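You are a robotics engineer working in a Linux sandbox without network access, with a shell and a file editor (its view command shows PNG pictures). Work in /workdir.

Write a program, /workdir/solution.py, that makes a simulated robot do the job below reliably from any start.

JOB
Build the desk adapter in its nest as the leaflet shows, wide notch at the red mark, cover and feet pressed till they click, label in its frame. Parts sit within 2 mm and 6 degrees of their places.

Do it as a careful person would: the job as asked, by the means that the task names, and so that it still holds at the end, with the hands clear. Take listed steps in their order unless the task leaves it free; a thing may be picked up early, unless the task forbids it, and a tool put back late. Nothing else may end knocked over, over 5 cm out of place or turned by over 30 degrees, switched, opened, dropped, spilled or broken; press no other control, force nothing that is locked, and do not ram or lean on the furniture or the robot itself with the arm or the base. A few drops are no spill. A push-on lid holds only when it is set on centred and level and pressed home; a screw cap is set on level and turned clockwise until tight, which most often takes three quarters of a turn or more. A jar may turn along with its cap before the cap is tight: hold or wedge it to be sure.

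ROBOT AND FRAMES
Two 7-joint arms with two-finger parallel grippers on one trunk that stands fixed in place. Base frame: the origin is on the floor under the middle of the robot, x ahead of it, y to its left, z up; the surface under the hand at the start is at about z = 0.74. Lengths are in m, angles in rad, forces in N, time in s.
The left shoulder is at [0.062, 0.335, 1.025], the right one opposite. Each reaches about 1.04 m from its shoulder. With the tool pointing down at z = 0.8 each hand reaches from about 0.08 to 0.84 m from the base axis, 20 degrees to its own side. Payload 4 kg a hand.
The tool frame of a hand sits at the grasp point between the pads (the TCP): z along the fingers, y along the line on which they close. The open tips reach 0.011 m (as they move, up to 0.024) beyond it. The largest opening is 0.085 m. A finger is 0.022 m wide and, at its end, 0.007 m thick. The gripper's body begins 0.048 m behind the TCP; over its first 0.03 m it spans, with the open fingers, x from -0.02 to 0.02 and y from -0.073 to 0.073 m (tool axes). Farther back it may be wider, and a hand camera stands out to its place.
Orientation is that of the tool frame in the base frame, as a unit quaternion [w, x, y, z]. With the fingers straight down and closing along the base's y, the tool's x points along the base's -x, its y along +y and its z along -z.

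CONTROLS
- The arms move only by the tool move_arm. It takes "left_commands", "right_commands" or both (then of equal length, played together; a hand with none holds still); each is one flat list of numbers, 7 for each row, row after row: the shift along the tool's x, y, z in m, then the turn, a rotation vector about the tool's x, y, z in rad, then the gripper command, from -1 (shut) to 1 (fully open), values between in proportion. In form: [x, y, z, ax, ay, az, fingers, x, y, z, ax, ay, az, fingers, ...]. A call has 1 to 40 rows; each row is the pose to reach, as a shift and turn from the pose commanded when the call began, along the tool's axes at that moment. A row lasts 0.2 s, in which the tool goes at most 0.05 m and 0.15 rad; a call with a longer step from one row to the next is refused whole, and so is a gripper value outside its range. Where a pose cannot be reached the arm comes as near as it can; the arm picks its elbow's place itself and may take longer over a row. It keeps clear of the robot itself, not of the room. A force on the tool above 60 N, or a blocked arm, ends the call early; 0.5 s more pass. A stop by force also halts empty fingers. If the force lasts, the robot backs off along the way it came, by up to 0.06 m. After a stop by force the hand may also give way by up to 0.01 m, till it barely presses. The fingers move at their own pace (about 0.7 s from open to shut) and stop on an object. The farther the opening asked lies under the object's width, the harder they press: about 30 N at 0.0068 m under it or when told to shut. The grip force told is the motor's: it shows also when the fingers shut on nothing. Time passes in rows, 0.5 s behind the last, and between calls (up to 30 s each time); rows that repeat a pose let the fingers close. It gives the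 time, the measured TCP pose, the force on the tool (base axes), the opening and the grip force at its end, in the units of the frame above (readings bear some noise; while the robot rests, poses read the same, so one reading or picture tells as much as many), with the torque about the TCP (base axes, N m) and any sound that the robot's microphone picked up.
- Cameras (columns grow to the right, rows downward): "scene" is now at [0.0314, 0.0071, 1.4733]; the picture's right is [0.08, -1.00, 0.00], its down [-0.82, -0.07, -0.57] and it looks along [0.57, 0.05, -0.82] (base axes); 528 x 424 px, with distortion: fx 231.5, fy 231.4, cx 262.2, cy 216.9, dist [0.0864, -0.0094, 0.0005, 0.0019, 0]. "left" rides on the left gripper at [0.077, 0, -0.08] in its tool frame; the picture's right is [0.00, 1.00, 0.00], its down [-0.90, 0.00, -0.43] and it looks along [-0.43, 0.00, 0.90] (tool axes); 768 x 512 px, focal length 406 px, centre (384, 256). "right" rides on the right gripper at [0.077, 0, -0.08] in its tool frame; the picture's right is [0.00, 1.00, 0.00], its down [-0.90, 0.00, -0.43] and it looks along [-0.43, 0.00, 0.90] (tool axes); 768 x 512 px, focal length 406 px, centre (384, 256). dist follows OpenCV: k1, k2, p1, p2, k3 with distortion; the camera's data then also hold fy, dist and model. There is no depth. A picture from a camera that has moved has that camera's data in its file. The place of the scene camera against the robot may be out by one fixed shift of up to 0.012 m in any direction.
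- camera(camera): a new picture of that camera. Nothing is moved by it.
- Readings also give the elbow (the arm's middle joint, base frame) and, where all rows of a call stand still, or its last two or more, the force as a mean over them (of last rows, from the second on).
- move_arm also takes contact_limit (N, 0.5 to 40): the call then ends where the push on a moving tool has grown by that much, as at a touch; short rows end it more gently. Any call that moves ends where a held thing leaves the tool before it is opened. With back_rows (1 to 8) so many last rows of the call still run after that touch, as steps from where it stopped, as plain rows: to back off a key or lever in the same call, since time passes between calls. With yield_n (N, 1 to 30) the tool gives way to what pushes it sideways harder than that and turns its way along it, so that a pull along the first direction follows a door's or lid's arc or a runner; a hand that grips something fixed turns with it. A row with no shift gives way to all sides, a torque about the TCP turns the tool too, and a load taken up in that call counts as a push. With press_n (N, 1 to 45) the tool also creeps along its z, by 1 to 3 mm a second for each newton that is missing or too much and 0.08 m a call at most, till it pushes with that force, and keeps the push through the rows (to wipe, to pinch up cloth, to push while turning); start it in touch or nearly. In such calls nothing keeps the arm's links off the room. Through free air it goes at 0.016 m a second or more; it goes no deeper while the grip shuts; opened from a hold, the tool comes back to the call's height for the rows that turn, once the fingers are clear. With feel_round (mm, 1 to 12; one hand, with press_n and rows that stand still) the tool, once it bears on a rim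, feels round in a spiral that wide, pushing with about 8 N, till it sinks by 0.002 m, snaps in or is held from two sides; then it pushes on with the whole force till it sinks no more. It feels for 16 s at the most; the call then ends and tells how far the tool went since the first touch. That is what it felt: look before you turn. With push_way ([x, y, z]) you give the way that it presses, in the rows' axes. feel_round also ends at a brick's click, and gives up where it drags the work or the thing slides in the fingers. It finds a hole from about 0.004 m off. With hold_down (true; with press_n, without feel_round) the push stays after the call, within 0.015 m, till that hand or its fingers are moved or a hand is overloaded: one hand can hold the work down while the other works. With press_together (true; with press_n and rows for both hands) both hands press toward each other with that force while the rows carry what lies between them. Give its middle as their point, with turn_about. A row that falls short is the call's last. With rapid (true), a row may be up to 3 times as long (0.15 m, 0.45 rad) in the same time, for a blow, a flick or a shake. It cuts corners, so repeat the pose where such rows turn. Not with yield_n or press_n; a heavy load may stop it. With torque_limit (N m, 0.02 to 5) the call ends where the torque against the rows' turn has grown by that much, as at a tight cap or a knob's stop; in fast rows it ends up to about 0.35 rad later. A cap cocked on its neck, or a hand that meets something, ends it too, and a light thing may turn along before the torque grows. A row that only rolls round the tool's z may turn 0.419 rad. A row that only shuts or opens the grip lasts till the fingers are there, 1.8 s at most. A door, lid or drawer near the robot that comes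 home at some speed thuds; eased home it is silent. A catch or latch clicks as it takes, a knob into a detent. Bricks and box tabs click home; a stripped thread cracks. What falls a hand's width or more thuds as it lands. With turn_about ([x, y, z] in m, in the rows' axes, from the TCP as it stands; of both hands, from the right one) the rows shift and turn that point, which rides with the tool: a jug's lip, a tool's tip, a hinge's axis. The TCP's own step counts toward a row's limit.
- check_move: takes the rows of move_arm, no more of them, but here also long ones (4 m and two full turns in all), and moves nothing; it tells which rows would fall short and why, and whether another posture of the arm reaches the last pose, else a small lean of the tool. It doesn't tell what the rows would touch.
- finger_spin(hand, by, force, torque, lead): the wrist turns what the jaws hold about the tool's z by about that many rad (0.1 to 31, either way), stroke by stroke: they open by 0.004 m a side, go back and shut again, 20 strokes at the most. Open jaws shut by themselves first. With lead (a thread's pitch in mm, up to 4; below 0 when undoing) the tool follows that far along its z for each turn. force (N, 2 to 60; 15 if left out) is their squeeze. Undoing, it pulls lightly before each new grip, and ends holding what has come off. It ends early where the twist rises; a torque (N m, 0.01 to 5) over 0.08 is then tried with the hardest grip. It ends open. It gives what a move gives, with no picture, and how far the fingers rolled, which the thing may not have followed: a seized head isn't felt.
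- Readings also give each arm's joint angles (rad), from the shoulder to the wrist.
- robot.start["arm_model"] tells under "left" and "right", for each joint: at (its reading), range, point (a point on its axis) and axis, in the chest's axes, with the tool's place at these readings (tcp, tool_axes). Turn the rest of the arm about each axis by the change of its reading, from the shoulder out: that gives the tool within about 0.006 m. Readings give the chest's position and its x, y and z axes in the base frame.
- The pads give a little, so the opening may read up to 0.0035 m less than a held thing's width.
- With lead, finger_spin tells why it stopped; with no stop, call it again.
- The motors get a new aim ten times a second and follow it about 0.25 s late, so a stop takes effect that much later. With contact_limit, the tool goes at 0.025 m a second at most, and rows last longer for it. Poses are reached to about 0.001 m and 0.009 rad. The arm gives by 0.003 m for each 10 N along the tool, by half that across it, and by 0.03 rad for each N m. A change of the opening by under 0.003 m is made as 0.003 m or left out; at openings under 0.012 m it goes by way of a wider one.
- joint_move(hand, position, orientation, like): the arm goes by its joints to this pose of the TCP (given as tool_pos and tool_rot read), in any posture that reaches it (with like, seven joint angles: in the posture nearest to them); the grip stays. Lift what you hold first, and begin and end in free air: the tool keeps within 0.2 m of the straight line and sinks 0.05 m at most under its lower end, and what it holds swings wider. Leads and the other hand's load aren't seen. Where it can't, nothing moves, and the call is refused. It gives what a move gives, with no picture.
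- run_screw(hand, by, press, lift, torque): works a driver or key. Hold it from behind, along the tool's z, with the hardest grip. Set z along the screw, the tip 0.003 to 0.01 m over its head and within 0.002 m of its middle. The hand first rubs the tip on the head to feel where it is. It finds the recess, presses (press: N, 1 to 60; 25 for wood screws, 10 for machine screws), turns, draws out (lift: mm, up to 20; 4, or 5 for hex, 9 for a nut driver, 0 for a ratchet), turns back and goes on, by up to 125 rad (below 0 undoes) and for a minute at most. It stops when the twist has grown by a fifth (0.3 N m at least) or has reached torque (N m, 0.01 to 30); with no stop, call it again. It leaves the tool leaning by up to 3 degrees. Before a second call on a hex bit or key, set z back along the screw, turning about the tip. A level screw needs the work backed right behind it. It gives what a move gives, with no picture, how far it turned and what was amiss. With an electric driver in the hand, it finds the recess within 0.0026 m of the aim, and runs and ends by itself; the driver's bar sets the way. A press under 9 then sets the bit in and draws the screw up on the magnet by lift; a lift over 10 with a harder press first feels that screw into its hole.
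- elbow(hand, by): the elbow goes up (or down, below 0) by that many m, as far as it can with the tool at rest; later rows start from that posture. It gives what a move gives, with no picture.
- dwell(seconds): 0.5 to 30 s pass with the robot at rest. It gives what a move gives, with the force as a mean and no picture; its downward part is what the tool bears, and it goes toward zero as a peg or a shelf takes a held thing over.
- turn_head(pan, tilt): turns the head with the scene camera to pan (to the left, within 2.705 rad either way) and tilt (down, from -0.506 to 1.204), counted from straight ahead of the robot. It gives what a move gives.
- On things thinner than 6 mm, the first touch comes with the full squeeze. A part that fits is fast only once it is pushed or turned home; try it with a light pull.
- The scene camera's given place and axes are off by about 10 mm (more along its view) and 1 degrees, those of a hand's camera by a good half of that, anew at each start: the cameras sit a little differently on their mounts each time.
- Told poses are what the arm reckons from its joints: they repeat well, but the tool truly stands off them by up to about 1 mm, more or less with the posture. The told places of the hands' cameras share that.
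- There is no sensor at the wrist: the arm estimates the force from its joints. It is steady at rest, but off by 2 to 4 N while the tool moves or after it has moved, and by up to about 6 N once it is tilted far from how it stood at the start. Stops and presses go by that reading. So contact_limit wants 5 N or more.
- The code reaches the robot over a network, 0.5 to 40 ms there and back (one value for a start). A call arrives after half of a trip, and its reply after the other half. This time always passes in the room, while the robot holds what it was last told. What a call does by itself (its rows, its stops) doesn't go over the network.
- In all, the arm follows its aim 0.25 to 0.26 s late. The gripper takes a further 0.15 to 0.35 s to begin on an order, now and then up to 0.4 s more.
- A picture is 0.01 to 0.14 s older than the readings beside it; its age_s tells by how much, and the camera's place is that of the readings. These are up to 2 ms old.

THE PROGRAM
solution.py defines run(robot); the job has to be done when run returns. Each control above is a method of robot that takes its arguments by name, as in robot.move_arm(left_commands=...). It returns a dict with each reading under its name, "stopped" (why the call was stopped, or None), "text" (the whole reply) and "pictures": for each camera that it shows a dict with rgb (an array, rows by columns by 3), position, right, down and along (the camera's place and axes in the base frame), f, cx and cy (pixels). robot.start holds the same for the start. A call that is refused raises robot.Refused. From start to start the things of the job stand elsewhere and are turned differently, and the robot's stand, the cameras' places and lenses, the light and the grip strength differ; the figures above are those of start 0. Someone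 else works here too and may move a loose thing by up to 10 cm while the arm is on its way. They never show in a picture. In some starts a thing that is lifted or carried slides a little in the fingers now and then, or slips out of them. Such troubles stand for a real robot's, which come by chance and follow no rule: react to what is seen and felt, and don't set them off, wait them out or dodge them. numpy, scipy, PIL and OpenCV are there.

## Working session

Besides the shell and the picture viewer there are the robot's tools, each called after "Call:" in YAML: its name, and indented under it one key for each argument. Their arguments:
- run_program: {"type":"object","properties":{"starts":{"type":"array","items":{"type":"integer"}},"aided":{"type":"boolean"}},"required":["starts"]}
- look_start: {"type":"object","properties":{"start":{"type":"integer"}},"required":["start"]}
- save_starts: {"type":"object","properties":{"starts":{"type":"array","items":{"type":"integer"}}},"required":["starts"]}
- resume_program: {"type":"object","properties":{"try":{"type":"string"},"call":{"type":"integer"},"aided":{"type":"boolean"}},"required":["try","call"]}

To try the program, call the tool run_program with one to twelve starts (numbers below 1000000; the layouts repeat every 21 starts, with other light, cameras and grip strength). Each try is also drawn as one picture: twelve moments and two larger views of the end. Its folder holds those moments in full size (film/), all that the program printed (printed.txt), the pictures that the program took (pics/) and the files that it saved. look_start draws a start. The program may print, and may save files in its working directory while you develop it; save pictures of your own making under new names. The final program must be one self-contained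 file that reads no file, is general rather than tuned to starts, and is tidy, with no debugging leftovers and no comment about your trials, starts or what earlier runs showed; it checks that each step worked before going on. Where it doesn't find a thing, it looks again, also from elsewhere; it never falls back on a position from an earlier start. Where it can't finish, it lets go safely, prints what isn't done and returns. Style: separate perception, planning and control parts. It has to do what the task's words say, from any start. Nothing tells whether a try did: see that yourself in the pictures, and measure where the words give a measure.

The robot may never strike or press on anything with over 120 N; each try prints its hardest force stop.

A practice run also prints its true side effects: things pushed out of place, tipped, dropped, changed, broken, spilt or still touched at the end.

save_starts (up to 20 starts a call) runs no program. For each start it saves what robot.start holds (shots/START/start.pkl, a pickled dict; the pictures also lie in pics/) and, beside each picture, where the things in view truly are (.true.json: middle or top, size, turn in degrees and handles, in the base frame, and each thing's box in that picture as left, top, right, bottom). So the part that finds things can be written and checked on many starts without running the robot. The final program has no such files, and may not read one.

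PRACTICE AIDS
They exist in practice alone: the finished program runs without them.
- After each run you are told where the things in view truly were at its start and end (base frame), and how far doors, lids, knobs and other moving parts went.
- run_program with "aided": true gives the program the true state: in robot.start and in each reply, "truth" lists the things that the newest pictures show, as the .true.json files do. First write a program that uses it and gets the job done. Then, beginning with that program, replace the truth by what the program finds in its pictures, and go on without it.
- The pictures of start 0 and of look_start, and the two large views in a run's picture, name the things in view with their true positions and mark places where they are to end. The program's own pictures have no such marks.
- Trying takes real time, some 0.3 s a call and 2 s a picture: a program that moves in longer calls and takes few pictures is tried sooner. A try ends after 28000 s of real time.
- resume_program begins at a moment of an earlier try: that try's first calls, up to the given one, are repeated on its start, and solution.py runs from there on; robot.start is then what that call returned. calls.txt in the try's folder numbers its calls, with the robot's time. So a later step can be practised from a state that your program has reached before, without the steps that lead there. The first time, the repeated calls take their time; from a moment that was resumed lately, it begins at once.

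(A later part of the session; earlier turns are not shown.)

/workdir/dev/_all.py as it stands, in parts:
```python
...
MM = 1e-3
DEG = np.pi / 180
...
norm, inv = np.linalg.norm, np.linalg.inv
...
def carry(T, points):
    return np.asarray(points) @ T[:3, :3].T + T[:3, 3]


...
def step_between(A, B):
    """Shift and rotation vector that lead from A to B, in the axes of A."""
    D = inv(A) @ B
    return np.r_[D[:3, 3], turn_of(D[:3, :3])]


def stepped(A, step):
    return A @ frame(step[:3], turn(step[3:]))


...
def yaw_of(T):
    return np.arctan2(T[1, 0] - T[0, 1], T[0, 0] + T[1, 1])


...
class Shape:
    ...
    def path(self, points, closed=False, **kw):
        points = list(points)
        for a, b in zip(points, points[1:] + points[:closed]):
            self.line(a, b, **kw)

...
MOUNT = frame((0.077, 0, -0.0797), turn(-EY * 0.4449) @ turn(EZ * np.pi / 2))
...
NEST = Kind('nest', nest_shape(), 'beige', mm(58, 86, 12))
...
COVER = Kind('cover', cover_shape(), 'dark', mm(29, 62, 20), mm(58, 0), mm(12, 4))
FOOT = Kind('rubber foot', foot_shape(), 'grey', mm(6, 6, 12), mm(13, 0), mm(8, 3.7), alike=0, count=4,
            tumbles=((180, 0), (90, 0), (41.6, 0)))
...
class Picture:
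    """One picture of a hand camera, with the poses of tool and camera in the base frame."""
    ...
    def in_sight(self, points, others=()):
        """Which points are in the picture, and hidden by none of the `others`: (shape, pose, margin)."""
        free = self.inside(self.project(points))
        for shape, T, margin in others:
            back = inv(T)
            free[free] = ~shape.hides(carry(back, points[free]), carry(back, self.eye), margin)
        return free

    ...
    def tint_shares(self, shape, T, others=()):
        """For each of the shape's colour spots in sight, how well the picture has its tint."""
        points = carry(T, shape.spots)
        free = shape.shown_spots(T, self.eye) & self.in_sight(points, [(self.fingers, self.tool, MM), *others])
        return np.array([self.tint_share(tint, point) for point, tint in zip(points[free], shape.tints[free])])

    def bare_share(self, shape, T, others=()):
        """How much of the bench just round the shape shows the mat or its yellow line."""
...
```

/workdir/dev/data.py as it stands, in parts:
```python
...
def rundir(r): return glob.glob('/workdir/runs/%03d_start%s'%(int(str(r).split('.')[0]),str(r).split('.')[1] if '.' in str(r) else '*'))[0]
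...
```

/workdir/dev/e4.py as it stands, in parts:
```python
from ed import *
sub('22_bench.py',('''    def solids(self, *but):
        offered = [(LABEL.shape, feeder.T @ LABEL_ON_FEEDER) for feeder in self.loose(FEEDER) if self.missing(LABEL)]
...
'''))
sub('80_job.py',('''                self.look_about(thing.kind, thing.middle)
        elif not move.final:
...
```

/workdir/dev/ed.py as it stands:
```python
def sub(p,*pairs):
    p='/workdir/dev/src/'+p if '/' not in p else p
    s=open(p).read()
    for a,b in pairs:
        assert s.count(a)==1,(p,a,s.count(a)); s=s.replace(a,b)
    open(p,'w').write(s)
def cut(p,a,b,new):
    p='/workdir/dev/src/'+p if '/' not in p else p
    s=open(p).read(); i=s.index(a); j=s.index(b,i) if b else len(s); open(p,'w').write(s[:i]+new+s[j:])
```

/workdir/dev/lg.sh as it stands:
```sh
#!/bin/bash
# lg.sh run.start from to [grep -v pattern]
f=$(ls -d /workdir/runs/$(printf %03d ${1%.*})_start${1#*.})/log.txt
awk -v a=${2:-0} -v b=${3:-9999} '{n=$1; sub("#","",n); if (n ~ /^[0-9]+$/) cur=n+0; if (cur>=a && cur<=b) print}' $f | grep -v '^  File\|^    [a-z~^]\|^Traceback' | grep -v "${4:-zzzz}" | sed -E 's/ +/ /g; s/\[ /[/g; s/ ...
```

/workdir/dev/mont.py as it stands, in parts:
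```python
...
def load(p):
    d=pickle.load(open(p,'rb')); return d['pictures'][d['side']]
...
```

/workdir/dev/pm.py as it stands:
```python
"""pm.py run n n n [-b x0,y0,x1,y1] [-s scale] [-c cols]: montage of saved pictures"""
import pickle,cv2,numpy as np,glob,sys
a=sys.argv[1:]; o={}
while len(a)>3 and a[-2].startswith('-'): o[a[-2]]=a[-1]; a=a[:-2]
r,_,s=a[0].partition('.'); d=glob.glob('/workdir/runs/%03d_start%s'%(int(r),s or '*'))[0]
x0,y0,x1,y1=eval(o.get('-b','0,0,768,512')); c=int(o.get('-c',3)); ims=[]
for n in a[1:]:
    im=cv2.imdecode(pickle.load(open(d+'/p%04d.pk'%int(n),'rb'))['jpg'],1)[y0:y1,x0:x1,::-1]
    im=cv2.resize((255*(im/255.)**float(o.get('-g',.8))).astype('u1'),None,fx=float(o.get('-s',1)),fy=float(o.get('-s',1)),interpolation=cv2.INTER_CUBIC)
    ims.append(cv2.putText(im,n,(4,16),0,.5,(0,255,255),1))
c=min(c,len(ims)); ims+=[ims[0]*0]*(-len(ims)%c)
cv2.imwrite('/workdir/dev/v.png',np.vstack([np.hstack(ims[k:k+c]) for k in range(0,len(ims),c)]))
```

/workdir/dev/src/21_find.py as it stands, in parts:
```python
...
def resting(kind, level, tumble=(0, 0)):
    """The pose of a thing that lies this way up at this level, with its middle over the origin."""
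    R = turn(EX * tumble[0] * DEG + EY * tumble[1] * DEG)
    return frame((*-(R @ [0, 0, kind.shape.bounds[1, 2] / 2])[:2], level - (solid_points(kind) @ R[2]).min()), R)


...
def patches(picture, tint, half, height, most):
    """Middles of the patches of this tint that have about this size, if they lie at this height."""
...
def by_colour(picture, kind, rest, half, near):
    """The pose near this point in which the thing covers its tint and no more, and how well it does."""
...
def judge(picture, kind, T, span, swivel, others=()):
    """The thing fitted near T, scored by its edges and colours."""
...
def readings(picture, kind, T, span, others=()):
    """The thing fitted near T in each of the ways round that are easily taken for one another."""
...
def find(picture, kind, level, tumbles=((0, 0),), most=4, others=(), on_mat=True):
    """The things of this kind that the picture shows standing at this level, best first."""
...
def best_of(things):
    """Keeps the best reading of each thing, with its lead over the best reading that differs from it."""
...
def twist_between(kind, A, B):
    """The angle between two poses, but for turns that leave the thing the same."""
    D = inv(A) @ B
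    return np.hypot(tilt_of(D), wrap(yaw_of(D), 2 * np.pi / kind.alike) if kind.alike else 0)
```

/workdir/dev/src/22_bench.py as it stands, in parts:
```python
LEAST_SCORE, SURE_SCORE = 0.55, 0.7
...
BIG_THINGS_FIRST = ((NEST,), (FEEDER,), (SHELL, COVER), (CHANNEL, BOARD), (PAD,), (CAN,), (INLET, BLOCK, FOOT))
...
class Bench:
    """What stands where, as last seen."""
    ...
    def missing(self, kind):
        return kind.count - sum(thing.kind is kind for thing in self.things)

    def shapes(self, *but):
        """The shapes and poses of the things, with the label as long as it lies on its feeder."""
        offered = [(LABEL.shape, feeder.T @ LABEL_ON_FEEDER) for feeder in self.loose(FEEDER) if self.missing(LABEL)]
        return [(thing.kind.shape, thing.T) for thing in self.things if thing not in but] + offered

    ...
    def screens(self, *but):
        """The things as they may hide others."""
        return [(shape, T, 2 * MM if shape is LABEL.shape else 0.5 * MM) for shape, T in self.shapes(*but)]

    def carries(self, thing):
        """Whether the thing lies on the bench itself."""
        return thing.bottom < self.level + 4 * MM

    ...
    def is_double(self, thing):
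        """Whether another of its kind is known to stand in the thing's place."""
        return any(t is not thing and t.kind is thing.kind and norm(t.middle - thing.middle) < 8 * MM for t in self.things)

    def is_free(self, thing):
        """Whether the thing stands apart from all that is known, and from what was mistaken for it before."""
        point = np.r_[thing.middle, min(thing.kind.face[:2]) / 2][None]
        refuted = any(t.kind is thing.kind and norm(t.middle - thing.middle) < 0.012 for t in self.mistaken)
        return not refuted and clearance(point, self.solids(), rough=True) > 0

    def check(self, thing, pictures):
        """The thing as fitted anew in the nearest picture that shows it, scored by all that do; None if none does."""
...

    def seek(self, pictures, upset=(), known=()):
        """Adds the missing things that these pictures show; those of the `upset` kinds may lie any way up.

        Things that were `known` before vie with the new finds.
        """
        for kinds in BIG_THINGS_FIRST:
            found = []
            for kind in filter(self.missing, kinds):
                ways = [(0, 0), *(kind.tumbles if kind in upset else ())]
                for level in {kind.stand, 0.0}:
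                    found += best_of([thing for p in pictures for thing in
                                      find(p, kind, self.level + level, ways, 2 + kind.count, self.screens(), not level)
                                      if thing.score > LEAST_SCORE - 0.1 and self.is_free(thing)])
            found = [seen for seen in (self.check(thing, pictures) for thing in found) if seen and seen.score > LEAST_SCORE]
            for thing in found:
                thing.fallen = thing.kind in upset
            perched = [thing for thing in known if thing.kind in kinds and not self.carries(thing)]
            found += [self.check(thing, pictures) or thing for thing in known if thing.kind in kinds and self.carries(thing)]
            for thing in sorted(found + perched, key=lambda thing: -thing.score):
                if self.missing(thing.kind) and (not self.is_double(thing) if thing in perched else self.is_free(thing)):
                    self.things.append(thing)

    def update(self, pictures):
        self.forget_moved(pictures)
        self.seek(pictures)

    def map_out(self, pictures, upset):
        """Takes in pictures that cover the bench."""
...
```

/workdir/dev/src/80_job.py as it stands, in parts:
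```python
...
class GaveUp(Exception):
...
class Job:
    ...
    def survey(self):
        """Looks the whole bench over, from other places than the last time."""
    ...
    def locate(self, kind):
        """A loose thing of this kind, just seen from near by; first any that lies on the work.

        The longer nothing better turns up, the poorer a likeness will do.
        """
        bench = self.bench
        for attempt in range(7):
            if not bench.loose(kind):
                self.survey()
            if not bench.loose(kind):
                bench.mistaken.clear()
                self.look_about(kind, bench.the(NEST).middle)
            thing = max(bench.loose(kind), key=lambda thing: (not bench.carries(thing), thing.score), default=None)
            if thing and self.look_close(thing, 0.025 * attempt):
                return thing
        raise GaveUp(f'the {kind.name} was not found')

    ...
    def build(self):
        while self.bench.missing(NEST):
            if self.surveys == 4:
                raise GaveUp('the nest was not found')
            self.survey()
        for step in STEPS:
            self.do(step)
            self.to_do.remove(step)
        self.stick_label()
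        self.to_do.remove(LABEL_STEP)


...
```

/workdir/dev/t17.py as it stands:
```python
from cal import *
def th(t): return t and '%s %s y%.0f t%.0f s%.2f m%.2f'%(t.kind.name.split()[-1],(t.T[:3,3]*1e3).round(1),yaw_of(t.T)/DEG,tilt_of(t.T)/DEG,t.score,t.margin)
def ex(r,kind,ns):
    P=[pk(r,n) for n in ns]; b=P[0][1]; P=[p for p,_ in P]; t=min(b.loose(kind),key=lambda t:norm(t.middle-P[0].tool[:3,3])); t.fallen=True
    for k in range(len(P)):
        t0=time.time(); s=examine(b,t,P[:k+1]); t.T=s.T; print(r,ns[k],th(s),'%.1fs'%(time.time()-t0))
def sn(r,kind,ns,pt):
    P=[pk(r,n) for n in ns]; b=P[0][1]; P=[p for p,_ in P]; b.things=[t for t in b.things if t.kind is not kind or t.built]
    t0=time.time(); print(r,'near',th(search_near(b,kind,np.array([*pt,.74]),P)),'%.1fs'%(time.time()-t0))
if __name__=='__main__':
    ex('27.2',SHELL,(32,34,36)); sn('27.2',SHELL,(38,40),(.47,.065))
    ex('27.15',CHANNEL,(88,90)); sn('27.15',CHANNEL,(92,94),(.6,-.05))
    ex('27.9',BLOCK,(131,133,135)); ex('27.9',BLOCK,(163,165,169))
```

```bash
cd /workdir/dev; W=150 ./lg.sh 33.109 243 310 | grep -v -E 'TANGLED|miss' | head -40; W=150 ./lg.sh 33.45 335 375 | grep -v -E 'TANGLED|miss' | head -30; grep -A22 'def feeder_shape' src/11_models.py; grep survey /workdir/runs/033_start6[02]/log.txt | cut -c1-1000 | sed 's/  */ /g'
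```

```text
 246 444 close True foot [718.5 55.1 752.3] y-128 t180 s0.8 m0.05
 246 444 plan ('left', 'relay', 'lean 50/-40 roll -0 head 90 open 6')
 250 464 probe True F [-0.3 0.9 2.] end [0.2 1.2 2.0]
 253 470 pick False w 9.9 foot [718.5 55.7 752.5] y-118 t180 s0.8 m0.05
 260 489 close True foot [717.7 52.0 752.4] y-99 t180 s0.7 m0.05
 260 489 plan ('right', 'relay', 'lean 50/-40 roll 0 head 90 open 11')
 #265 {'contact_limit': 7}  touch
 265 527 probe False F [-1.2 2.6 -0.1] end [0.8 -1.5 8.0]
 266 529 pick False w 24.0 foot [716.9 50.7 752.6] y107 t180 s0.7 m0.05
 268 535 UNFOLD True right [-0.375, 0.14, -0.01, 1.883, 0.0, 1.117, 0.367]
 278 565 close True foot [716.3 50.2 752.3] y7 t180 s0.7 m0.05
 278 565 plan ('left', 'relay', 'lean 10/10 roll 0 head -0 open 16')
 283 606 probe True F [-0.1 -0.2 4.] end [-1.6 -1.7 2.2]
 285 608 held m0.4 [0.4 0.0 0.1 0. 0.0 0.] marks 67
 286 610 pick True w 12.5 foot [717.4 53.2 765.5] y-111 t180 s0.7 m0.05
 #290 {'contact_limit': 5}  touch
 290 618 probe False F [0.9 1.2 0.8] end [-1.9 0.2 4.2]
 296 630 close True foot [464.2 -11.1 752.2] y-151 t180 s0.7 m0.08
 296 630 plan ('right', 'relay', 'lean 50/-40 roll -0 head 90 open 16')
 301 664 probe True F [-1.3 4.4 6.] end [1.0 1. 1.0]
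 303 667 held m0.6 [0.5 -0.0 0.1 0.0 0.0 0.0] marks 56
 304 669 pick True w 11.5 foot [464.3 -11.4 765.1] y-76 t180 s0.7 m0.08
 #305 {}  the held thing left the tool
 305 670 SLIP foot [465.6 -10.3 793.7] y25 t163 s0.7 m0.08
 308 674 ABOUT foot [491.7 -10.6 752.1] y117 t180 s0.8 m0.10
 337 691 held m0.5 [-0.4 -0.0 -0.2 -0. 0.0 0.0] marks 87
 338 693 pick True w 12.3 foot [462.0 -2.5 760.8] y-3 t90 s0.8 m0.10
 #342 {'contact_limit': 5}  touch
 342 701 probe False F [0.4 -0.4 0.] end [-0.9 -0.4 1.7]
 348 711 close True foot [463.7 -9.6 741.4] y-91 t42 s0.7 m0.07
 348 711 plan ('left', 'final', 'lean 22/-20 roll -0 head 45 open 16')
 352 722 probe True F [1.2 0.1 -0.8] end [-0.3 0.0 -0.6]
 355 727 pick False w 6.4 foot [463.9 -9.5 741.4] y-90 t42 s0.7 m0.07
 359 736 close True foot [464.3 -8.6 741.2] y-63 t42 s0.8 m0.10
 359 736 plan ('left', 'final', 'lean 22/-20 roll -0 head 45 open 16')
 363 744 probe True F [1. 0.2 0.7] end [0.9 0.3 -0.2]
 365 746 held m0.3 [0.2 0.0 -0.0 -0.0 0.0 0.] marks 50
 366 748 pick True w 12.3 foot [464.1 -8.3 756.1] y-63 t42 s0.8 m0.10
 #371 {'contact_limit': 7}  touch
 371 756 probe False F [0.1 1.4 0.9] end [1.1 0.4 3.8]
 374 759 SLID m0.6 [-0.1 -0.0 -0.3 0.0 0.5 -0.] marks 102
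def feeder_shape():
    s = Shape(2.5)
    s.slab(60, 55, 0, 75, 3)
    s.block((-50, -63, 73), (50, -55, 75))
    s.line((-50, -63, 75), (50, -63, 75), tag=END)
    s.paint('slate', (-60, -20, 75), (60, 55, 75), 5)
    for k in (1, -1):
        s.paint('slate', (k * 22, -55, 75), (k * 60, -20, 75), 2)
    s.paint('white', (-15, -53, 75.4), (15, -33, 75.4), 2)
    return s.done()


def cover_shape():
    s = Shape()
    s.block((-27, -60, 4.5), (27, 60, 20))
    s.block((-29, -58, 0), (29, 58, 18))
    s.block((-25, -62, 4.5), (25, 62, 18))
    for k, notch in zip((1, -1), NOTCHES):
        s.line((k * 27, -58, 18), (k * 27, 58, 18), 2, (k, 0, 1), 45)
        s.line((-25, k * 60, 18), (25, k * 60, 18), 2, (0, k, 1), 45)
        s.line((k * 29, -58, 0.1), (k * 29, 58, 0.1))
        s.line((-notch, k * 62, 4.3), (notch, k * 62, 4.3))
        for j in (1, -1):
/workdir/runs/033_start60/log.txt: 14 25 survey nest [661.21 85.14 739.38] y-90 t0 s0.87 m0.23; feeder [561.66 369.9 738.97] y-92 t0 s0.85 m0.09; cover [539.56 225.41 739.42] y-122 t0 s0.91 m0.00; shell [706.64 -58.47 739.97] y-35 t0 s0.84 m0.08; board [ 683.16 -210.54 740.92] y-100 t0 s0.85 m0.27; channel [ 524.54 -210.56 739.96] y27 t0 s0.71 m1.00; pad [742.52 192.43 757.9 ] y-4 t0 s0.90 m1.00; can [791.31 102.38 739.99] y6 t0 s0.92 m0.16; foot [673.87 152.38 739.94] y1 t0 s0.87 m1.00; foot [688.67 355.19 739.98] y-1 t0 s0.87 m1.00; foot [494.91 142.22 739.94] y-1 t0 s0.86 m1.00; foot [783.84 346.4 739.96] y0 t0 s0.85 m1.00; block [ 690.2 -281.95 739.98] y114 t0 s0.73 m0.12; inlet [484.45 383.32 740.01] y-0 t0 s0.67 m0.06
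/workdir/runs/033_start60/log.txt: 177 504 survey nest [660.22 85.61 740.38] y-90 t0 s0.87 m0.23; pad [742.52 192.43 757.9 ] y-4 t0 s0.90 m1.00; feeder [560.55 370.07 738.56] y-92 t0 s0.82 m0.09; cover [539.93 225.91 739.17] y-122 t0 s0.93 m0.00; can [791.22 102.43 739.92] y5 t0 s0.95 m0.22; inlet [480.41 42.85 740.1 ] y-28 t0 s0.97 m0.02; foot [674.05 152.55 739.9 ] y1 t0 s0.88 m1.00; foot [783.68 345.65 739.93] y1 t0 s0.88 m0.06; foot [689.41 354.87 739.97] y-0 t0 s0.87 m0.12; foot [494.86 142.56 739.94] y1 t0 s0.86 m0.03
/workdir/runs/033_start62/log.txt: 14 25 survey nest [610.77 -15.56 739.44] y-90 t0 s0.89 m0.19; feeder [ 654.17 -472.24 740. ] y-0 t0 s0.61 m0.01; shell [458.39 -79.5 740.31] y179 t0 s0.91 m0.11; cover [433.1 125.07 739.6 ] y-61 t0 s0.89 m0.00; board [ 587.69 -128.82 740.56] y-119 t0 s0.88 m0.28; channel [ 712.48 -194.15 739.7 ] y157 t0 s0.81 m1.00; pad [715.64 94.7 757.94] y0 t0 s0.95 m1.00; can [ 451.66 -330.52 739.8 ] y86 t0 s0.96 m0.19; inlet [ 488.67 -216.86 740.05] y-30 t0 s0.87 m0.01; block [ 517.3 -273.88 740.01] y-73 t0 s0.86 m0.25; foot [599.47 111.23 739.97] y-0 t0 s0.84 m1.00; foot [402.03 41.02 739.98] y2 t0 s0.82 m1.00; foot [549.92 181.48 739.97] y-1 t0 s0.82 m1.00; foot [587.4 65.44 740.1 ] y-0 t0 s0.81 m1.00
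/workdir/runs/033_start62/log.txt: 344 545 survey nest [609.85 -15.16 739.4 ] y-90 t0 s0.89 m0.19; feeder [567.25 285.13 739.12] y3 t0 s0.77 m0.01
```

```bash
cd /workdir/dev; ls /workdir/runs/033_start62/p00[01]*.pk | xargs -n1 basename | tr '\n' ' '; python pm.py 33.62 2 4 6 -s 0.55 -c 3
```

```text
p0000left.pk p0000right.pk p0005.pk p0007.pk p0009.pk p0012.pk p0014.pk p0016.pk p0019.pk Traceback (most recent call last):
  File "/workdir/dev/pm.py", line 8, in <module>
    im=cv2.imdecode(pickle.load(open(d+'/p%04d.pk'%int(n),'rb'))['jpg'],1)[y0:y1,x0:x1,::-1]
                                ~~~~^^^^^^^^^^^^^^^^^^^^^^^^^^^
FileNotFoundError: [Errno 2] No such file or directory: '/workdir/runs/033_start62/p0002.pk'
```

```bash
cd /workdir/dev; python pm.py 33.62 5 7 9 -s 0.55 -c 3; cp v.png v1.png;  python pm.py 33.60 7 9 14 -s 0.55 -c 3; python -c "
import cv2,numpy as np
cv2.imwrite('v.png',np.vstack([cv2.imread('v1.png'),cv2.imread('v.png')]))"; cat t_bench.py; cat src/20_vision.py
```

```text
from data import *
for n in [int(a) for a in sys.argv[1:]] or STARTS[:21]:
    P=startpics(n); b=Bench(); t0=time.time(); b.map_out(P,()); dt=time.time()-t0
    tr=[tpose(t) for t in truths(n)]
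    fp=[(t.kind.name,t.T[:2,3].round(3).tolist(),round(t.score,2)) for t in b.things if t.kind is not NEST and not any(k is t.kind and norm((T-t.T)[:2,3])<0.012 for k,T in tr)]
    print(n,'t%.1f'%dt,'missing',[(k.name,b.missing(k)) for ks in BIG_THINGS_FIRST for k in ks if b.missing(k)],'FP',fp,'min',round(min(t.score for t in b.things),2),[(T[:2,3].round(3).tolist(),(s.bounds[1]*1e3).round().tolist()) for s,T in b.fixtures])
# ====================================================================================== Perception


class Picture:
    """One picture of a hand camera, with the poses of tool and camera in the base frame."""

    def __init__(self, data, tool, mount, width):
        self.rgb, self.tool, self.pose = data['rgb'], tool, tool @ mount
        self.f, self.centre = data['f'], np.array([data['cx'], data['cy']]) - 0.5
        self.size = np.array(self.rgb.shape[1::-1])
        self.smooth = cv2.GaussianBlur(self.rgb.astype(np.float32), (0, 0), 0.7)
        self.fingers = finger_shape(round(width, 4))
        self.grains, self.likenesses = {}, {}

    @property
    def eye(self):
        return self.pose[:3, 3]

    def project(self, points):
        q = (points - self.eye) @ self.pose[:3, :3]
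        return q[..., :2] / np.maximum(q[..., 2:], 1e-3) * self.f + self.centre

    def inside(self, uv, margin=4):
        return ((uv > margin) & (uv < self.size - 1 - margin)).all(-1)

    def in_sight(self, points, others=()):
        """Which points are in the picture, and hidden by none of the `others`: (shape, pose, margin)."""
        free = self.inside(self.project(points))
        for shape, T, margin in others:
            back = inv(T)
            free[free] = ~shape.hides(carry(back, points[free]), carry(back, self.eye), margin)
        return free

    @cached_property
    def colours(self):
        """Lightness, redness and blueness of each pixel, balanced on the green mat."""
        some = self.smooth[::5, ::5].reshape(-1, 3)
        green = some[(some[:, 1] > 1.2 * some[:, 0]) & (some[:, 1] > 0.98 * some[:, 2]) & (some[:, 1] > 40)]
        mat = np.median(green, 0) if len(green) > 100 else np.array([83, 126, 110])
        r, g, b = cv2.split(np.log((self.smooth + 10) / (mat + 10)).astype(np.float32))
        return g, r - g - 0.375, b - g - 0.14

    @cached_property
    def open_view(self):
        """1 where the hand's own fingers leave the view free."""
        free = np.ones(self.rgb.shape[:2], np.float32)
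        for low, high in self.fingers.boxes:
            corners = np.array(list(itertools.product(*zip(low - 0.7 * MM, high + 0.7 * MM))))
            cv2.fillConvexPoly(free, cv2.convexHull(self.project(carry(self.tool, corners)).astype(np.int32)), 0)
        return free

    def likeness(self, tint, sheen=0.0):
        """From 0 to 1, how well each pixel has this tint. Sheen makes a tint lighter and paler."""
        if (tint, sheen) not in self.likenesses:
            ranges = np.array(TINTS[tint]) * [[1], [1 - sheen], [1 - sheen]] + [[sheen], [0], [0]]
            outside = [np.maximum(low - value, value - high) / fade
                       for value, (low, high), fade in zip(self.colours, ranges.tolist(), (0.2, 0.07, 0.06))]
            self.likenesses[tint, sheen] = np.clip(1 - np.maximum.reduce(outside), 0, 1) * self.open_view
        return self.likenesses[tint, sheen]

    @cached_property
    def glare(self):
        light, red, _ = self.colours
        return np.float32((light > 0.3) & (red > -0.1))

    def tint_share(self, tint, point):
        """How well the picture has this tint at a point. Under sheen it counts less, and in glare half."""
        plain, pale, white = (self.look_up(image, point[None, None])[0, 0]
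                              for image in (self.likeness(tint), self.likeness(tint, 0.35), self.glare))
        return max(plain, 0.7 * pale * (tint != 'black'), 0.5 * white)

    def look_up(self, image, points):
        """The image's values at a table of points in the room."""
        uv = self.project(points).astype(np.float32)
        return cv2.remap(image, uv[..., 0], uv[..., 1], cv2.INTER_LINEAR)

    def edges(self, shape, T, others=()):
        """Indices, points, pixels and image normals of the shape's edges in sight."""
        local, free = shape.seen_from(carry(inv(T), self.eye))
        index = np.flatnonzero(free)
        if shape is not self.fingers:
            others = [(self.fingers, self.tool, 0.6 * MM), *others]
        index = index[self.in_sight(carry(T, local[index]), others)]
        points = carry(T, local[index])
        uv = self.project(points)
        along = self.project(points + shape.tangent[index] @ T[:3, :3].T * 1e-4) - uv
        clear = norm(along, axis=1) > 0.03
        return index[clear], points[clear], uv[clear], unit(along[clear])[:, ::-1] * [1, -1]

    def grain(self, blur):
        """Edge directions as doubled angles, weighted by trust and spread by `blur` pixels."""
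        if blur not in self.grains:
            gx, gy = (cv2.Sobel(self.smooth, cv2.CV_32F, a, 1 - a) / 8 for a in (1, 0))
            xx, yy, xy = (gx * gx).sum(2), (gy * gy).sum(2), (gx * gy).sum(2)
            strength = np.sqrt(xx + yy)
            ridge = np.clip(strength / (cv2.dilate(strength, np.ones((3, 3), np.uint8)) + 1e-6) * 3 - 2, 0, 1)
            directions = np.dstack([xx - yy, 2 * xy]) * (trust(strength) * ridge / (xx + yy + 1e-6))[..., None]
            self.grains[blur] = cv2.GaussianBlur(directions.astype(np.float32), (0, 0), blur) * (1.5 * blur)
        return self.grains[blur]

    def agreement(self, shape, T, shifts, blur, others=(), most=160):
        """How well the shape's edges meet the picture's, for each of these shifts from T."""
        _, points, _, normal = self.edges(shape, T, others)
        if len(points) < 8:
            return np.zeros(len(shifts))
        pick = np.linspace(0, len(points) - 1, min(most, len(points))).astype(int)
        nx, ny = normal[pick].T
        found = self.look_up(self.grain(blur), points[pick] + shifts[:, None])
        return np.minimum(found[..., 0] * (nx * nx - ny * ny) + found[..., 1] * (2 * nx * ny), 0.8).mean(1)

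    def find_edges(self, uv, normal, reach):
        """The four clearest colour steps across each edge point: their offsets and strengths."""
        if not len(uv):
            return np.zeros((0, 4)), np.zeros((0, 4))
        steps = np.arange(-np.ceil(reach) - 1, np.ceil(reach) + 1.25, 0.5)
        line, along = uv[:, None] + steps[:, None] * normal[:, None], (normal[:, ::-1] * [1, -1])[:, None]
        colour = sum(cv2.remap(self.smooth, (line + k * along).astype(np.float32), None, cv2.INTER_CUBIC,
                               borderMode=cv2.BORDER_REPLICATE) for k in (-1.3, 0, 1.3)) / 3
        contrast = norm(colour[:, 2:] - colour[:, :-2], axis=2)
        left, mid, right = contrast[:, :-2], contrast[:, 1:-1], contrast[:, 2:]
        offset = steps[2:-2] + 0.25 * (left - right) / np.minimum(left - 2 * mid + right, -1e-6)
        peaks = mid * ((mid >= left) & (mid > right))
        best = np.argsort(-peaks, axis=1)[:, :4]
        strength = np.take_along_axis(peaks, best, 1)
        return np.take_along_axis(offset, best, 1) * (strength > 0), strength

    def tint_shares(self, shape, T, others=()):
        """For each of the shape's colour spots in sight, how well the picture has its tint."""
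        points = carry(T, shape.spots)
        free = shape.shown_spots(T, self.eye) & self.in_sight(points, [(self.fingers, self.tool, MM), *others])
        return np.array([self.tint_share(tint, point) for point, tint in zip(points[free], shape.tints[free])])

    def bare_share(self, shape, T, others=()):
        """How much of the bench just round the shape shows the mat or its yellow line."""
        corners = carry(T, shape.corners)
        margin = 2 * MM + 4 * norm(T[:3, 3] - self.eye) / self.f
        (x, y), size, angle = cv2.minAreaRect(np.float32(corners[:, :2]))
        ring = carry(flat(x, y, corners[:, 2].min(), angle * DEG), RIM * [*np.array(size) / 2 + margin, 0])
        ring = ring[self.in_sight(ring, [(shape, T, margin / 2), (self.fingers, self.tool, MM), *others])][None]
        if ring.shape[1] < 3:
            return 0.5
        return np.maximum(*(self.look_up(self.likeness(tint), ring) for tint in ('mat', 'yellow'))).mean()


RIM = np.array([(x, y, 0) for x, y in grid((1, 1 / 3), (1, 1 / 3)) if max(abs(x), abs(y)) > 0.9])


def trust(strength):
    """Weight of an edge: none in the grain, full from a clear step on."""
    return np.clip((strength - 2.0) / 14.0, 0, 1)


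def settle(A, offsets, strength, reach, stiffness, pull, finest=0.8):
    """The linear step that lays the edge points on colour steps, drawing the net ever tighter."""
    step, merit = np.zeros(A.shape[1]), trust(strength)
    for width in np.geomspace(max(reach * 0.7, finest), max(reach * 0.2, finest), 10):
        share = merit * np.exp(-0.5 * ((offsets - (A @ step)[:, None]) / width) ** 2)
        total = share.sum(1)
        aim = (share * offsets).sum(1) / (total + 1e-9)
        weight = np.minimum(total, 1) / (0.8 * width) ** 2
        H = A.T @ (A * weight[:, None]) + stiffness
        step = np.linalg.solve(H, A.T @ (weight * aim) + pull)
    return step, H, share.max(1)


class Fit:
    """A shape's pose as the pictures show it; `match` is the share of its edges that were found.

    `slack` tells how far it may stray from `expected` in shifts and turns about the axes of `pivot`.
    """

    def __init__(self, shape, T, pictures, slack, reaches=(5, 2), others=(), pivot=None, expected=None):
        stiffness = np.diag(1.0 / np.asarray(slack, float) ** 2)
        pivot = frame(T[:3, 3]) if pivot is None else pivot
        expected = T if expected is None else expected
        self.T, self.match, self.spread = T, 0.0, np.asarray(slack, float)
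        self.shares, self.tags = np.zeros(0), np.zeros(0)
        for reach in reaches:
            rows = [self.measure(shape, picture, reach, others, pivot) for picture in pictures]
            A, offsets, strength, index = (np.concatenate(part) for part in zip(*rows))
            if len(A) < 8:
                self.match = 0.0
                return
            pull = -stiffness @ step_between(pivot, self.T @ inv(expected) @ pivot)
            step, H, self.shares = settle(A, offsets, strength, reach, stiffness, pull)
            self.T = stepped(pivot, step) @ inv(pivot) @ self.T
            self.match, self.spread, self.tags = self.shares.mean(), np.sqrt(np.diag(np.linalg.inv(H))), shape.tag[index]

    def measure(self, shape, picture, reach, others, pivot):
        index, points, uv, normal = picture.edges(shape, self.T, others)
        q = (points - picture.eye) @ picture.pose[:3, :3]
        push = np.c_[normal, -(normal * q[:, :2]).sum(1) / q[:, 2]] * (picture.f / q[:, 2:])
        push = push @ picture.pose[:3, :3].T @ pivot[:3, :3]
        return np.c_[push, np.cross(carry(inv(pivot), points), push)], *picture.find_edges(uv, normal, reach), index


def camera_mount(picture):
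    """Where the camera truly sits on the tool, from where it sees the fingers; None if it can't tell."""
    shifts = grid(*[(0.021, 0.0015)] * 3) @ picture.tool[:3, :3].T
    start = frame(shifts[picture.agreement(picture.fingers, picture.tool, shifts, 3.0, most=100).argmax()])
    fit = Fit(picture.fingers, start @ picture.tool, [picture], [0.008] * 3 + [0.012] * 3, (10, 5, 3, 2))
    return inv(fit.T) @ picture.pose if fit.match > 0.6 else None
```

View /workdir/dev/v.png

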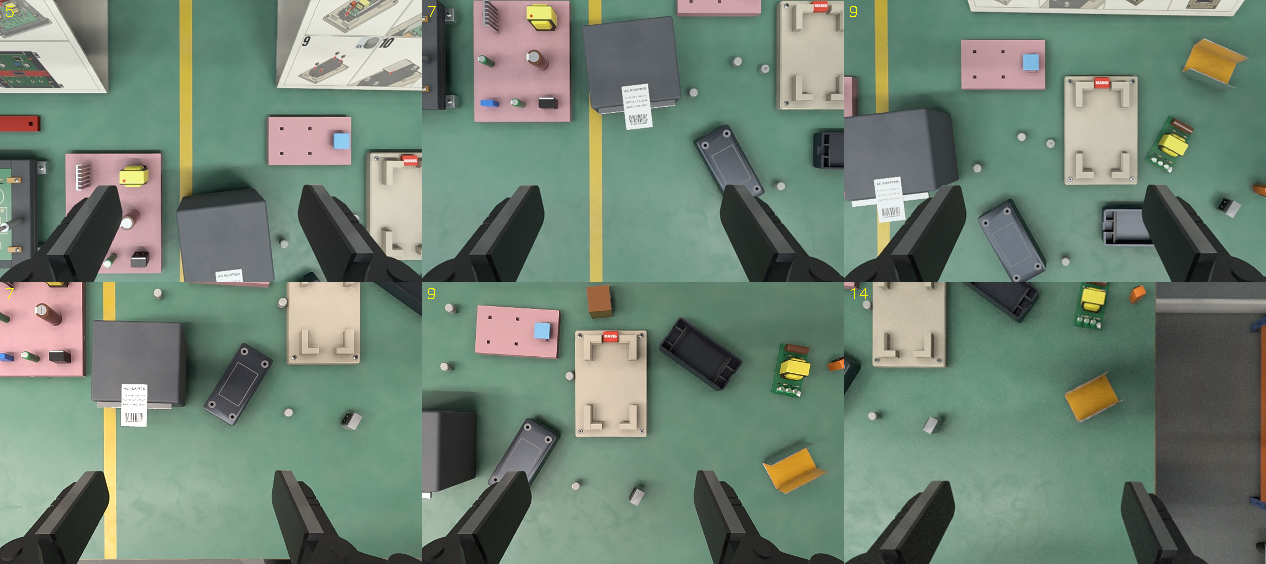

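```bash
cd /workdir/dev; cat > t22.py <<'EOF'
"""first surveys of saved runs against the layouts"""
from t17 import *
import glob
W=pickle.load(open('layouts.pk','rb'))
def survey_pics(d):
    fs=[d+'/p0000left.pk',d+'/p0000right.pk']+sorted(glob.glob(d+'/p00??.pk'))[:5]; by={}
    for f in fs:
        x=pickle.load(open(f,'rb'))
        p=Picture(dict(rgb=cv2.imdecode(x['jpg'],1),f=x['f'],cx=x['c'][0],cy=x['c'][1]),x['tool'],MOUNT,x['width']); p.n=os.path.basename(f)[1:-3]; by.setdefault(x['side'],[]).append(p)
    for own in by.values():
        m=stepped(MOUNT,np.median([step_between(MOUNT,m) for m in map(camera_mount,own) if m is not None],0))
        for p in own: p.pose=p.tool@m
    return by['left']+by['right']
def one(d):
    P=survey_pics(d); b=Bench(); t0=time.time(); b.map_out(P,()); n=int(d.split('start')[1])%21; bad=[]
    for t in b.things:
        c=[T for nm,T in W[n] if nm==t.kind.name and norm((T-t.T)[:2,3])<0.014]
        if not c: bad.append('FP '+th(t))
        elif t.kind not in(COVER,FOOT) and min(twist_between(t.kind,T,t.T) for T in c)>0.3: bad.append('YAW '+th(t))
    return '%s t%.0f min%.2f %s %s'%(os.path.basename(d),time.time()-t0,min(t.score for t in b.things),['MISS '+k.name for ks in BIG_THINGS_FIRST for k in ks if b.missing(k)] or '',bad or '')
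if __name__=='__main__':
    from multiprocessing import Pool
    ds=[d for a in sys.argv[1:] for d in sorted(glob.glob('/workdir/runs/%s'%(a if '_' in a else a+'_start*'))) if os.path.exists(d+'/p0000left.pk') and os.path.exists(d+'/snap00.pk')]
    cv2.setNumThreads(1)
    with Pool(2) as p:
        for r in p.imap(one,ds): print(r,flush=True)
EOF
OMP_NUM_THREADS=1 timeout 560 python t22.py 017 018 019 020 021 025 026 027 031 033
```

```text
017_start0 t23 min0.67  ['YAW inlet [737.2  26.9 740.2] y-178 t0 s0.67 m0.02']
017_start1 t26 min0.68  ['FP feeder [570.6 276.3 739.5] y-90 t0 s0.68 m0.09']
017_start10 t26 min0.65  ['YAW block [454.9 -51.7 740. ] y2 t0 s0.67 m0.04', 'YAW inlet [ 658.8 -257.2  739.9] y-156 t0 s0.65 m0.01']
017_start14 t23 min0.65  ['FP inlet [ 808.8 -277.3  739.9] y88 t0 s0.65 m0.08']
017_start2 t22 min0.61  ['FP feeder [570.6 381.5 739.9] y-95 t0 s0.61 m0.12', 'FP foot [750.  397.8 740. ] y-0 t0 s0.85 m1.00']
017_start3 t23 min0.78  ['FP foot [619.5 363.9 740. ] y1 t0 s0.78 m1.00']
025_start1 t27 min0.73  
025_start11 t24 min0.69  
025_start17 t28 min0.70  ['YAW feeder [520.6 307.2 739.6] y-12 t0 s0.70 m0.04']
025_start20 t26 min0.83  ['FP foot [400.   42.3 740. ] y0 t0 s0.87 m1.00']
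025_start3 t22 min0.77  ['FP foot [619.3 363.8 740. ] y-1 t0 s0.77 m1.00']
025_start4 t22 min0.78  
026_start1 t26 min0.73  
026_start17 t26 min0.70  ['YAW feeder [521.1 307.4 739.6] y-12 t0 s0.70 m0.04']
026_start3 t23 min0.78  ['FP foot [619.4 363.6 740. ] y1 t0 s0.78 m1.00']
026_start5 t22 min0.84  
026_start6 t22 min0.80  
026_start8 t22 min0.71  ['FP foot [327.6 364.6 740. ] y0 t0 s0.83 m1.00', 'FP foot [744.4 128.9 739.9] y0 t0 s0.83 m1.00', 'FP foot [736.5 172.4 740. ] y-1 t0 s0.82 m1.00']
027_start12 t23 min0.79  
027_start13 t24 min0.75  ['FP foot [341.2 159.  740. ] y-0 t0 s0.85 m1.00']
027_start15 t23 min0.60  ['FP feeder [545.2 370.6 739.4] y-97 t0 s0.60 m0.02']
027_start2 t21 min0.61  ['FP feeder [570.7 381.4 739.9] y-95 t0 s0.61 m0.13', 'FP foot [750.  397.9 740. ] y-0 t0 s0.84 m1.00']
027_start7 t22 min0.80 ['MISS shield channel'] ['FP foot [377.4 301.8 740. ] y-1 t0 s0.86 m1.00', 'FP foot [768.9 441.8 739.9] y2 t0 s0.83 m1.00']
027_start9 t22 min0.58  ['FP feeder [550.7 338.6 739.8] y-86 t0 s0.58 m0.08', 'FP foot [737.8  41.9 740. ] y1 t0 s0.81 m1.00', 'FP foot [679.7 381.5 740. ] y0 t0 s0.78 m1.00']
031_start42 t23 min0.74  
031_start52 t26 min0.71  ['YAW block [454.5 -52.4 740. ] y2 t0 s0.71 m0.05']
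031_start53 t25 min0.69  
031_start56 t25 min0.77  
031_start58 t24 min0.81  ['FP foot [703.1 341.3 739.9] y0 t0 s0.86 m1.00']
031_start88 t23 min0.79  
033_start109 t23 min0.79  
033_start45 t23 min0.78  ['FP foot [617.2 362.6 740.1] y1 t0 s0.78 m1.00']
033_start60 t22 min0.67  ['FP foot [673.9 152.4 739.9] y1 t0 s0.86 m1.00', 'YAW inlet [479.5  44.3 739.9] y153 t0 s0.67 m0.01']
033_start62 t26 min0.61  ['FP feeder [ 654.2 -472.2  740. ] y-0 t0 s0.61 m0.01', 'FP foot [402.  41. 740.] y2 t0 s0.82 m1.00']
033_start73 t25 min0.67  ['YAW block [454.7 -53.4 739.9] y4 t0 s0.67 m0.08']
033_start74 t26 min0.70  
033_start75 t25 min0.73  
```

```bash
cd /workdir/dev; cat > t23.py <<'EOF'
from t22 import *
kind=KINDS[sys.argv[1]]
for a in sys.argv[2:]:
    d=rundir(a); P=survey_pics(d); n=int(d.split('start')[1])%21; T0=[T for nm,T in W[n] if nm==kind.name][0]; print(a,'true',(T0[:2,3]*1e3).round(),round(yaw_of(T0)/DEG))
    rest=resting(kind,0.74); *half,height=kind.face
    for p in P:
        vis=p.in_sight(carry(T0,kind.shape.corners),[(p.fingers,p.tool,MM)]).mean()
        if vis<0.5: continue
        j=judge(p,kind,T0,4*MM,0.05); sh=p.tint_shares(kind.shape,j.T); s=' %s vis%.1f truth s%.2f tint%.2f bare%.2f'%(p.n,vis,j.score,sh.mean() if len(sh) else -1,p.bare_share(kind.shape,j.T))
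        for near in patches(p,kind.tint,half,0.74+height,9):
            if norm((near-T0[:3,3])[:2])>max(half)*1.2: continue
            cover,T=by_colour(p,kind,rest,half,near); r=best_of(readings(p,kind,T,min(half)/3+2*MM))[0]
            s+=' | cover%.2f off%s y%.0f bare%.2f -> %s'%(cover,((T-T0)[:2,3]*1e3).round(),yaw_of(T)/DEG,p.bare_share(kind.shape,T),th(r))
        print(s)
EOF
python t23.py 'label feeder' 33.62 27.9 27.15 17.2 25.17; python t23.py inlet 33.60 17.14; python t23.py 'shield channel' 27.7
```

```text
33.62 true [577. 279.] -83
 0000left vis0.9 truth s0.78 tint1.00 bare0.85 | cover0.94 off[-5. -3.] y97 bare0.85 -> feeder [577.2 280.1 738.4] y-83 t0 s0.78 m0.15
 0005 vis0.8 truth s0.85 tint1.00 bare0.75 | cover0.97 off[ 3. -3.] y97 bare0.83 -> feeder [553.8 276.8 739.6] y-84 t0 s0.87 m0.09
 0007 vis1.0 truth s0.75 tint0.94 bare0.71 | cover0.89 off[-5. -3.] y97 bare0.76 -> feeder [577.5 279.1 739.2] y-83 t0 s0.75 m0.09
 0009 vis0.6 truth s0.76 tint1.00 bare1.00 | cover0.94 off[-5. -3.] y97 bare1.00 -> feeder [577.2 280.  739.7] y-83 t0 s0.76 m0.11
27.9 true [575. 341.] -84
 0000left vis1.0 truth s0.78 tint1.00 bare1.00 | cover0.94 off[-3.  1.] y97 bare1.00 -> feeder [572.8 339.7 739.8] y-84 t0 s0.78 m0.12
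 0005 vis0.8 truth s0.79 tint1.00 bare0.95 | cover1.00 off[-8.  1.] y97 bare0.99 -> feeder [550.7 337.6 739.8] y-84 t0 s0.80 m0.08
 0007 vis1.0 truth s0.79 tint0.97 bare0.86 | cover0.89 off[-3.  1.] y0 bare0.85 -> feeder [574.7 340.1 739.9] y-84 t0 s0.78 m0.13
 0009 vis0.6 truth s0.80 tint1.00 bare1.00 | cover0.80 off[ 11. -16.] y166 bare0.92 -> feeder [574.9 341.9 740. ] y-84 t0 s0.79 m0.10
27.15 true [569. 367.] -97
 0000left vis1.0 truth s0.82 tint1.00 bare0.80 | cover0.97 off[ 3. -3.] y83 bare0.80 -> feeder [569.6 367.8 739.1] y-97 t0 s0.81 m0.07
 0005 vis0.6 truth s0.95 tint1.00 bare0.87 | cover1.00 off[-11.  -3.] y83 bare0.58 -> feeder [539.7 370.6 739.8] y-97 t0 s0.87 m0.02
 0007 vis1.0 truth s0.82 tint0.99 bare0.85 | cover0.96 off[ 3. -3.] y83 bare0.62 -> feeder [569.3 367.5 739.5] y-97 t0 s0.82 m0.14
 0009 vis0.5 truth s0.88 tint1.00 bare1.00 | cover0.80 off[  3. -41.] y166 bare1.00 -> feeder [558.1 323.  739.9] y-7 t0 s0.54 m0.12
17.2 true [595. 379.] -95
 0000left vis1.0 truth s0.75 tint1.00 bare0.98 | cover0.94 off[-1. -6.] y83 bare0.85 -> feeder [595.  377.  739.6] y-94 t0 s0.76 m0.10
 0005 vis0.6 truth s0.80 tint1.00 bare0.63 | cover0.93 off[-1. -1.] y83 bare0.84 -> feeder [575.1 386.4 740. ] y-94 t0 s0.88 m0.12
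 0007 vis1.0 truth s0.83 tint1.00 bare0.78 | cover0.93 off[-1. -6.] y83 bare0.84 -> feeder [595.  378.8 739.3] y-95 t0 s0.83 m0.15
 0009 vis0.5 truth s0.71 tint1.00 bare0.93 | cover0.43 off[ -1. -59.] y0 bare1.00 -> feeder [599.9 319.3 740. ] y-166 t0 s0.27 m0.01
25.17 true [527. 302.] -103
 0000left vis1.0 truth s0.72 tint1.00 bare0.80 | cover0.91 off[-13.  -4.] y69 bare0.80 -> feeder [521.1 306.3 740.2] y-13 t0 s0.76 m0.04
 0005 vis0.5 truth s0.73 tint1.00 bare0.82 | cover0.75 off[31. -4.] y69 bare1.00 -> feeder [545.2 297.3 739.9] y77 t0 s0.51 m0.04
 0007 vis1.0 truth s0.79 tint1.00 bare0.50 | cover0.91 off[ 1. -4.] y83 bare0.50 -> feeder [525.9 300.7 739.7] y-102 t0 s0.79 m0.14
 0009 vis0.5 truth s0.66 tint1.00 bare0.97 | cover0.92 off[1. 1.] y83 bare1.00 -> feeder [527.2 301.9 739.6] y-102 t0 s0.66 m0.06
33.60 true [479.  44.] -28
 0000left vis1.0 truth s0.83 tint0.99 bare1.00 | cover1.00 off[-0.  0.] y147 bare1.00 -> inlet [479.9  42.9 739.9] y150 t0 s0.89 m0.05
 0007 vis1.0 truth s0.85 tint1.00 bare1.00 | cover1.00 off[ 2. -1.] y147 bare1.00 -> inlet [480.2  42.5 739.9] y-29 t0 s0.85 m0.17
 0009 vis1.0 truth s0.87 tint0.96 bare1.00 | cover1.00 off[ 2. -1.] y147 bare1.00 -> inlet [480.6  43.  740. ] y-28 t0 s0.87 m0.27
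 0000right vis1.0 truth s0.72 tint0.73 bare1.00 | cover1.00 off[ 1. -1.] y147 bare1.00 -> inlet [479.5  44.1 740. ] y-26 t0 s0.73 m0.06
 0014 vis1.0 truth s0.71 tint0.72 bare1.00 | cover1.00 off[ 1. -1.] y155 bare1.00 -> inlet [480.   43.8 740. ] y-27 t0 s0.71 m0.03
17.14 true [440. 118.] -174
 0000left vis1.0 truth s0.75 tint0.76 bare1.00 | cover1.00 off[-0.  1.] y0 bare1.00 -> inlet [441.  118.8 740. ] y-173 t0 s0.75 m0.22
 0007 vis1.0 truth s0.74 tint0.77 bare1.00 | cover1.00 off[1. 1.] y0 bare1.00 -> inlet [441.2 118.7 740. ] y-175 t0 s0.74 m0.22
 0009 vis1.0 truth s0.79 tint0.82 bare1.00 | cover1.00 off[ 4. -0.] y0 bare1.00 -> inlet [441.9 118.8 740. ] y-176 t0 s0.79 m0.13
 0000right vis1.0 truth s0.80 tint1.00 bare1.00 | cover1.00 off[-0. -0.] y0 bare1.00 -> inlet [440.3 119.  739.9] y6 t0 s0.88 m0.08
 0014 vis1.0 truth s0.79 tint0.95 bare1.00 | cover0.99 off[ 1. -0.] y8 bare1.00 -> inlet [441.3 118.6 739.9] y6 t0 s0.85 m0.06
27.7 true [350.  95.] 140
 0014 vis0.5 truth s0.69 tint0.81 bare1.00 | cover0.65 off[-9. -3.] y133 bare0.62 -> channel [348.8  95.5 740. ] y140 t0 s0.69 m1.00
```

```bash
cd /workdir/dev; cat > e5.py <<'EOF'
from ed import *
cut('22_bench.py','    def seek(self, pictures','    def update(self','''    def candidates(self, kind, pictures, upset):
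        """What may be things of this kind in these pictures, each scored by all that show it."""
        ways = [(0, 0), *(kind.tumbles if upset else ())]
        found = [thing for level in {kind.stand, 0.0} for picture in pictures
                 for thing in find(picture, kind, self.level + level, ways, 2 + kind.count, self.screens(), not level)
                 if thing.score > LEAST_SCORE - 0.1 and self.is_free(thing)]
        checked = [self.check(replace(thing, fallen=upset), pictures) for thing in found]
        return best_of(thing for thing in checked if thing and thing.score > LEAST_SCORE)

    def seek(self, pictures, upset=(), known=()):
        """Adds the missing things that these pictures show; those of the `upset` kinds may lie any way up.

        Things that were `known` before vie with the new finds.
        """
        for kinds in BIG_THINGS_FIRST:
            found = [thing for kind in filter(self.missing, kinds) for thing in self.candidates(kind, pictures, kind in upset)]
            found += [self.check(thing, pictures) or thing for thing in known if thing.kind in kinds and self.carries(thing)]
            perched = [thing for thing in known if thing.kind in kinds and not self.carries(thing)]
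            for thing in sorted(found + perched, key=lambda thing: -thing.score):
                if self.missing(thing.kind) and (not self.is_double(thing) if thing in perched else self.is_free(thing)):
                    self.things.append(thing)

''')
sub('80_job.py',('''        while self.bench.missing(NEST):
            if self.surveys == 4:
                raise GaveUp('the nest was not found')
            self.survey()
''','''        self.survey()
        if not self.bench.is_complete():
            self.survey()
        while self.bench.missing(NEST):
            if self.surveys == 4:
                raise GaveUp('the nest was not found')
            self.survey()
'''))
sub('22_bench.py',('''    def shapes(self, *but):''','''    def is_complete(self):
        """Whether all things of the job have been found, and none is in doubt."""
        return not any(map(self.missing, sum(BIG_THINGS_FIRST, ()))) and all(thing.score > SURE_SCORE - 0.05 for thing in self.things)

    def shapes(self, *but):'''))
EOF
python e5.py; OMP_NUM_THREADS=1 timeout 575 python t22.py 017 025_start17 027 031_start5[23] 033_start[67]*
```

```text
017_start0 t22 min0.78  
017_start1 t27 min0.74  
017_start10 t25 min0.80  
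017_start14 t23 min0.75  
017_start2 t23 min0.77  ['FP foot [750.  397.8 740. ] y-0 t0 s0.85 m1.00']
017_start3 t24 min0.78  ['FP foot [619.5 363.9 740. ] y1 t0 s0.78 m1.00']
025_start17 t30 min0.77  
027_start12 t27 min0.79  
027_start13 t26 min0.75  ['FP foot [341.2 159.  740. ] y-0 t0 s0.85 m1.00']
027_start15 t26 min0.76  
027_start2 t25 min0.80  ['FP foot [750.  397.9 740. ] y1 t0 s0.84 m1.00']
027_start7 t25 min0.80 ['MISS shield channel'] ['FP foot [377.4 301.8 740. ] y-1 t0 s0.86 m1.00', 'FP foot [768.9 441.8 739.9] y2 t0 s0.83 m1.00']
027_start9 t25 min0.74  ['FP foot [679.7 381.5 740. ] y0 t0 s0.82 m1.00', 'FP foot [737.8  41.9 740. ] y1 t0 s0.81 m1.00']
031_start52 t28 min0.83  
031_start53 t28 min0.69  
033_start60 t24 min0.70  ['FP foot [673.9 152.4 739.9] y1 t0 s0.86 m1.00']
033_start62 t28 min0.81  ['FP foot [402.  41. 740.] y1 t0 s0.83 m1.00']
033_start73 t28 min0.83  ['YAW feeder [504.  256.2 739.7] y19 t0 s0.83 m0.01']
033_start74 t28 min0.72  
033_start75 t27 min0.73  
```

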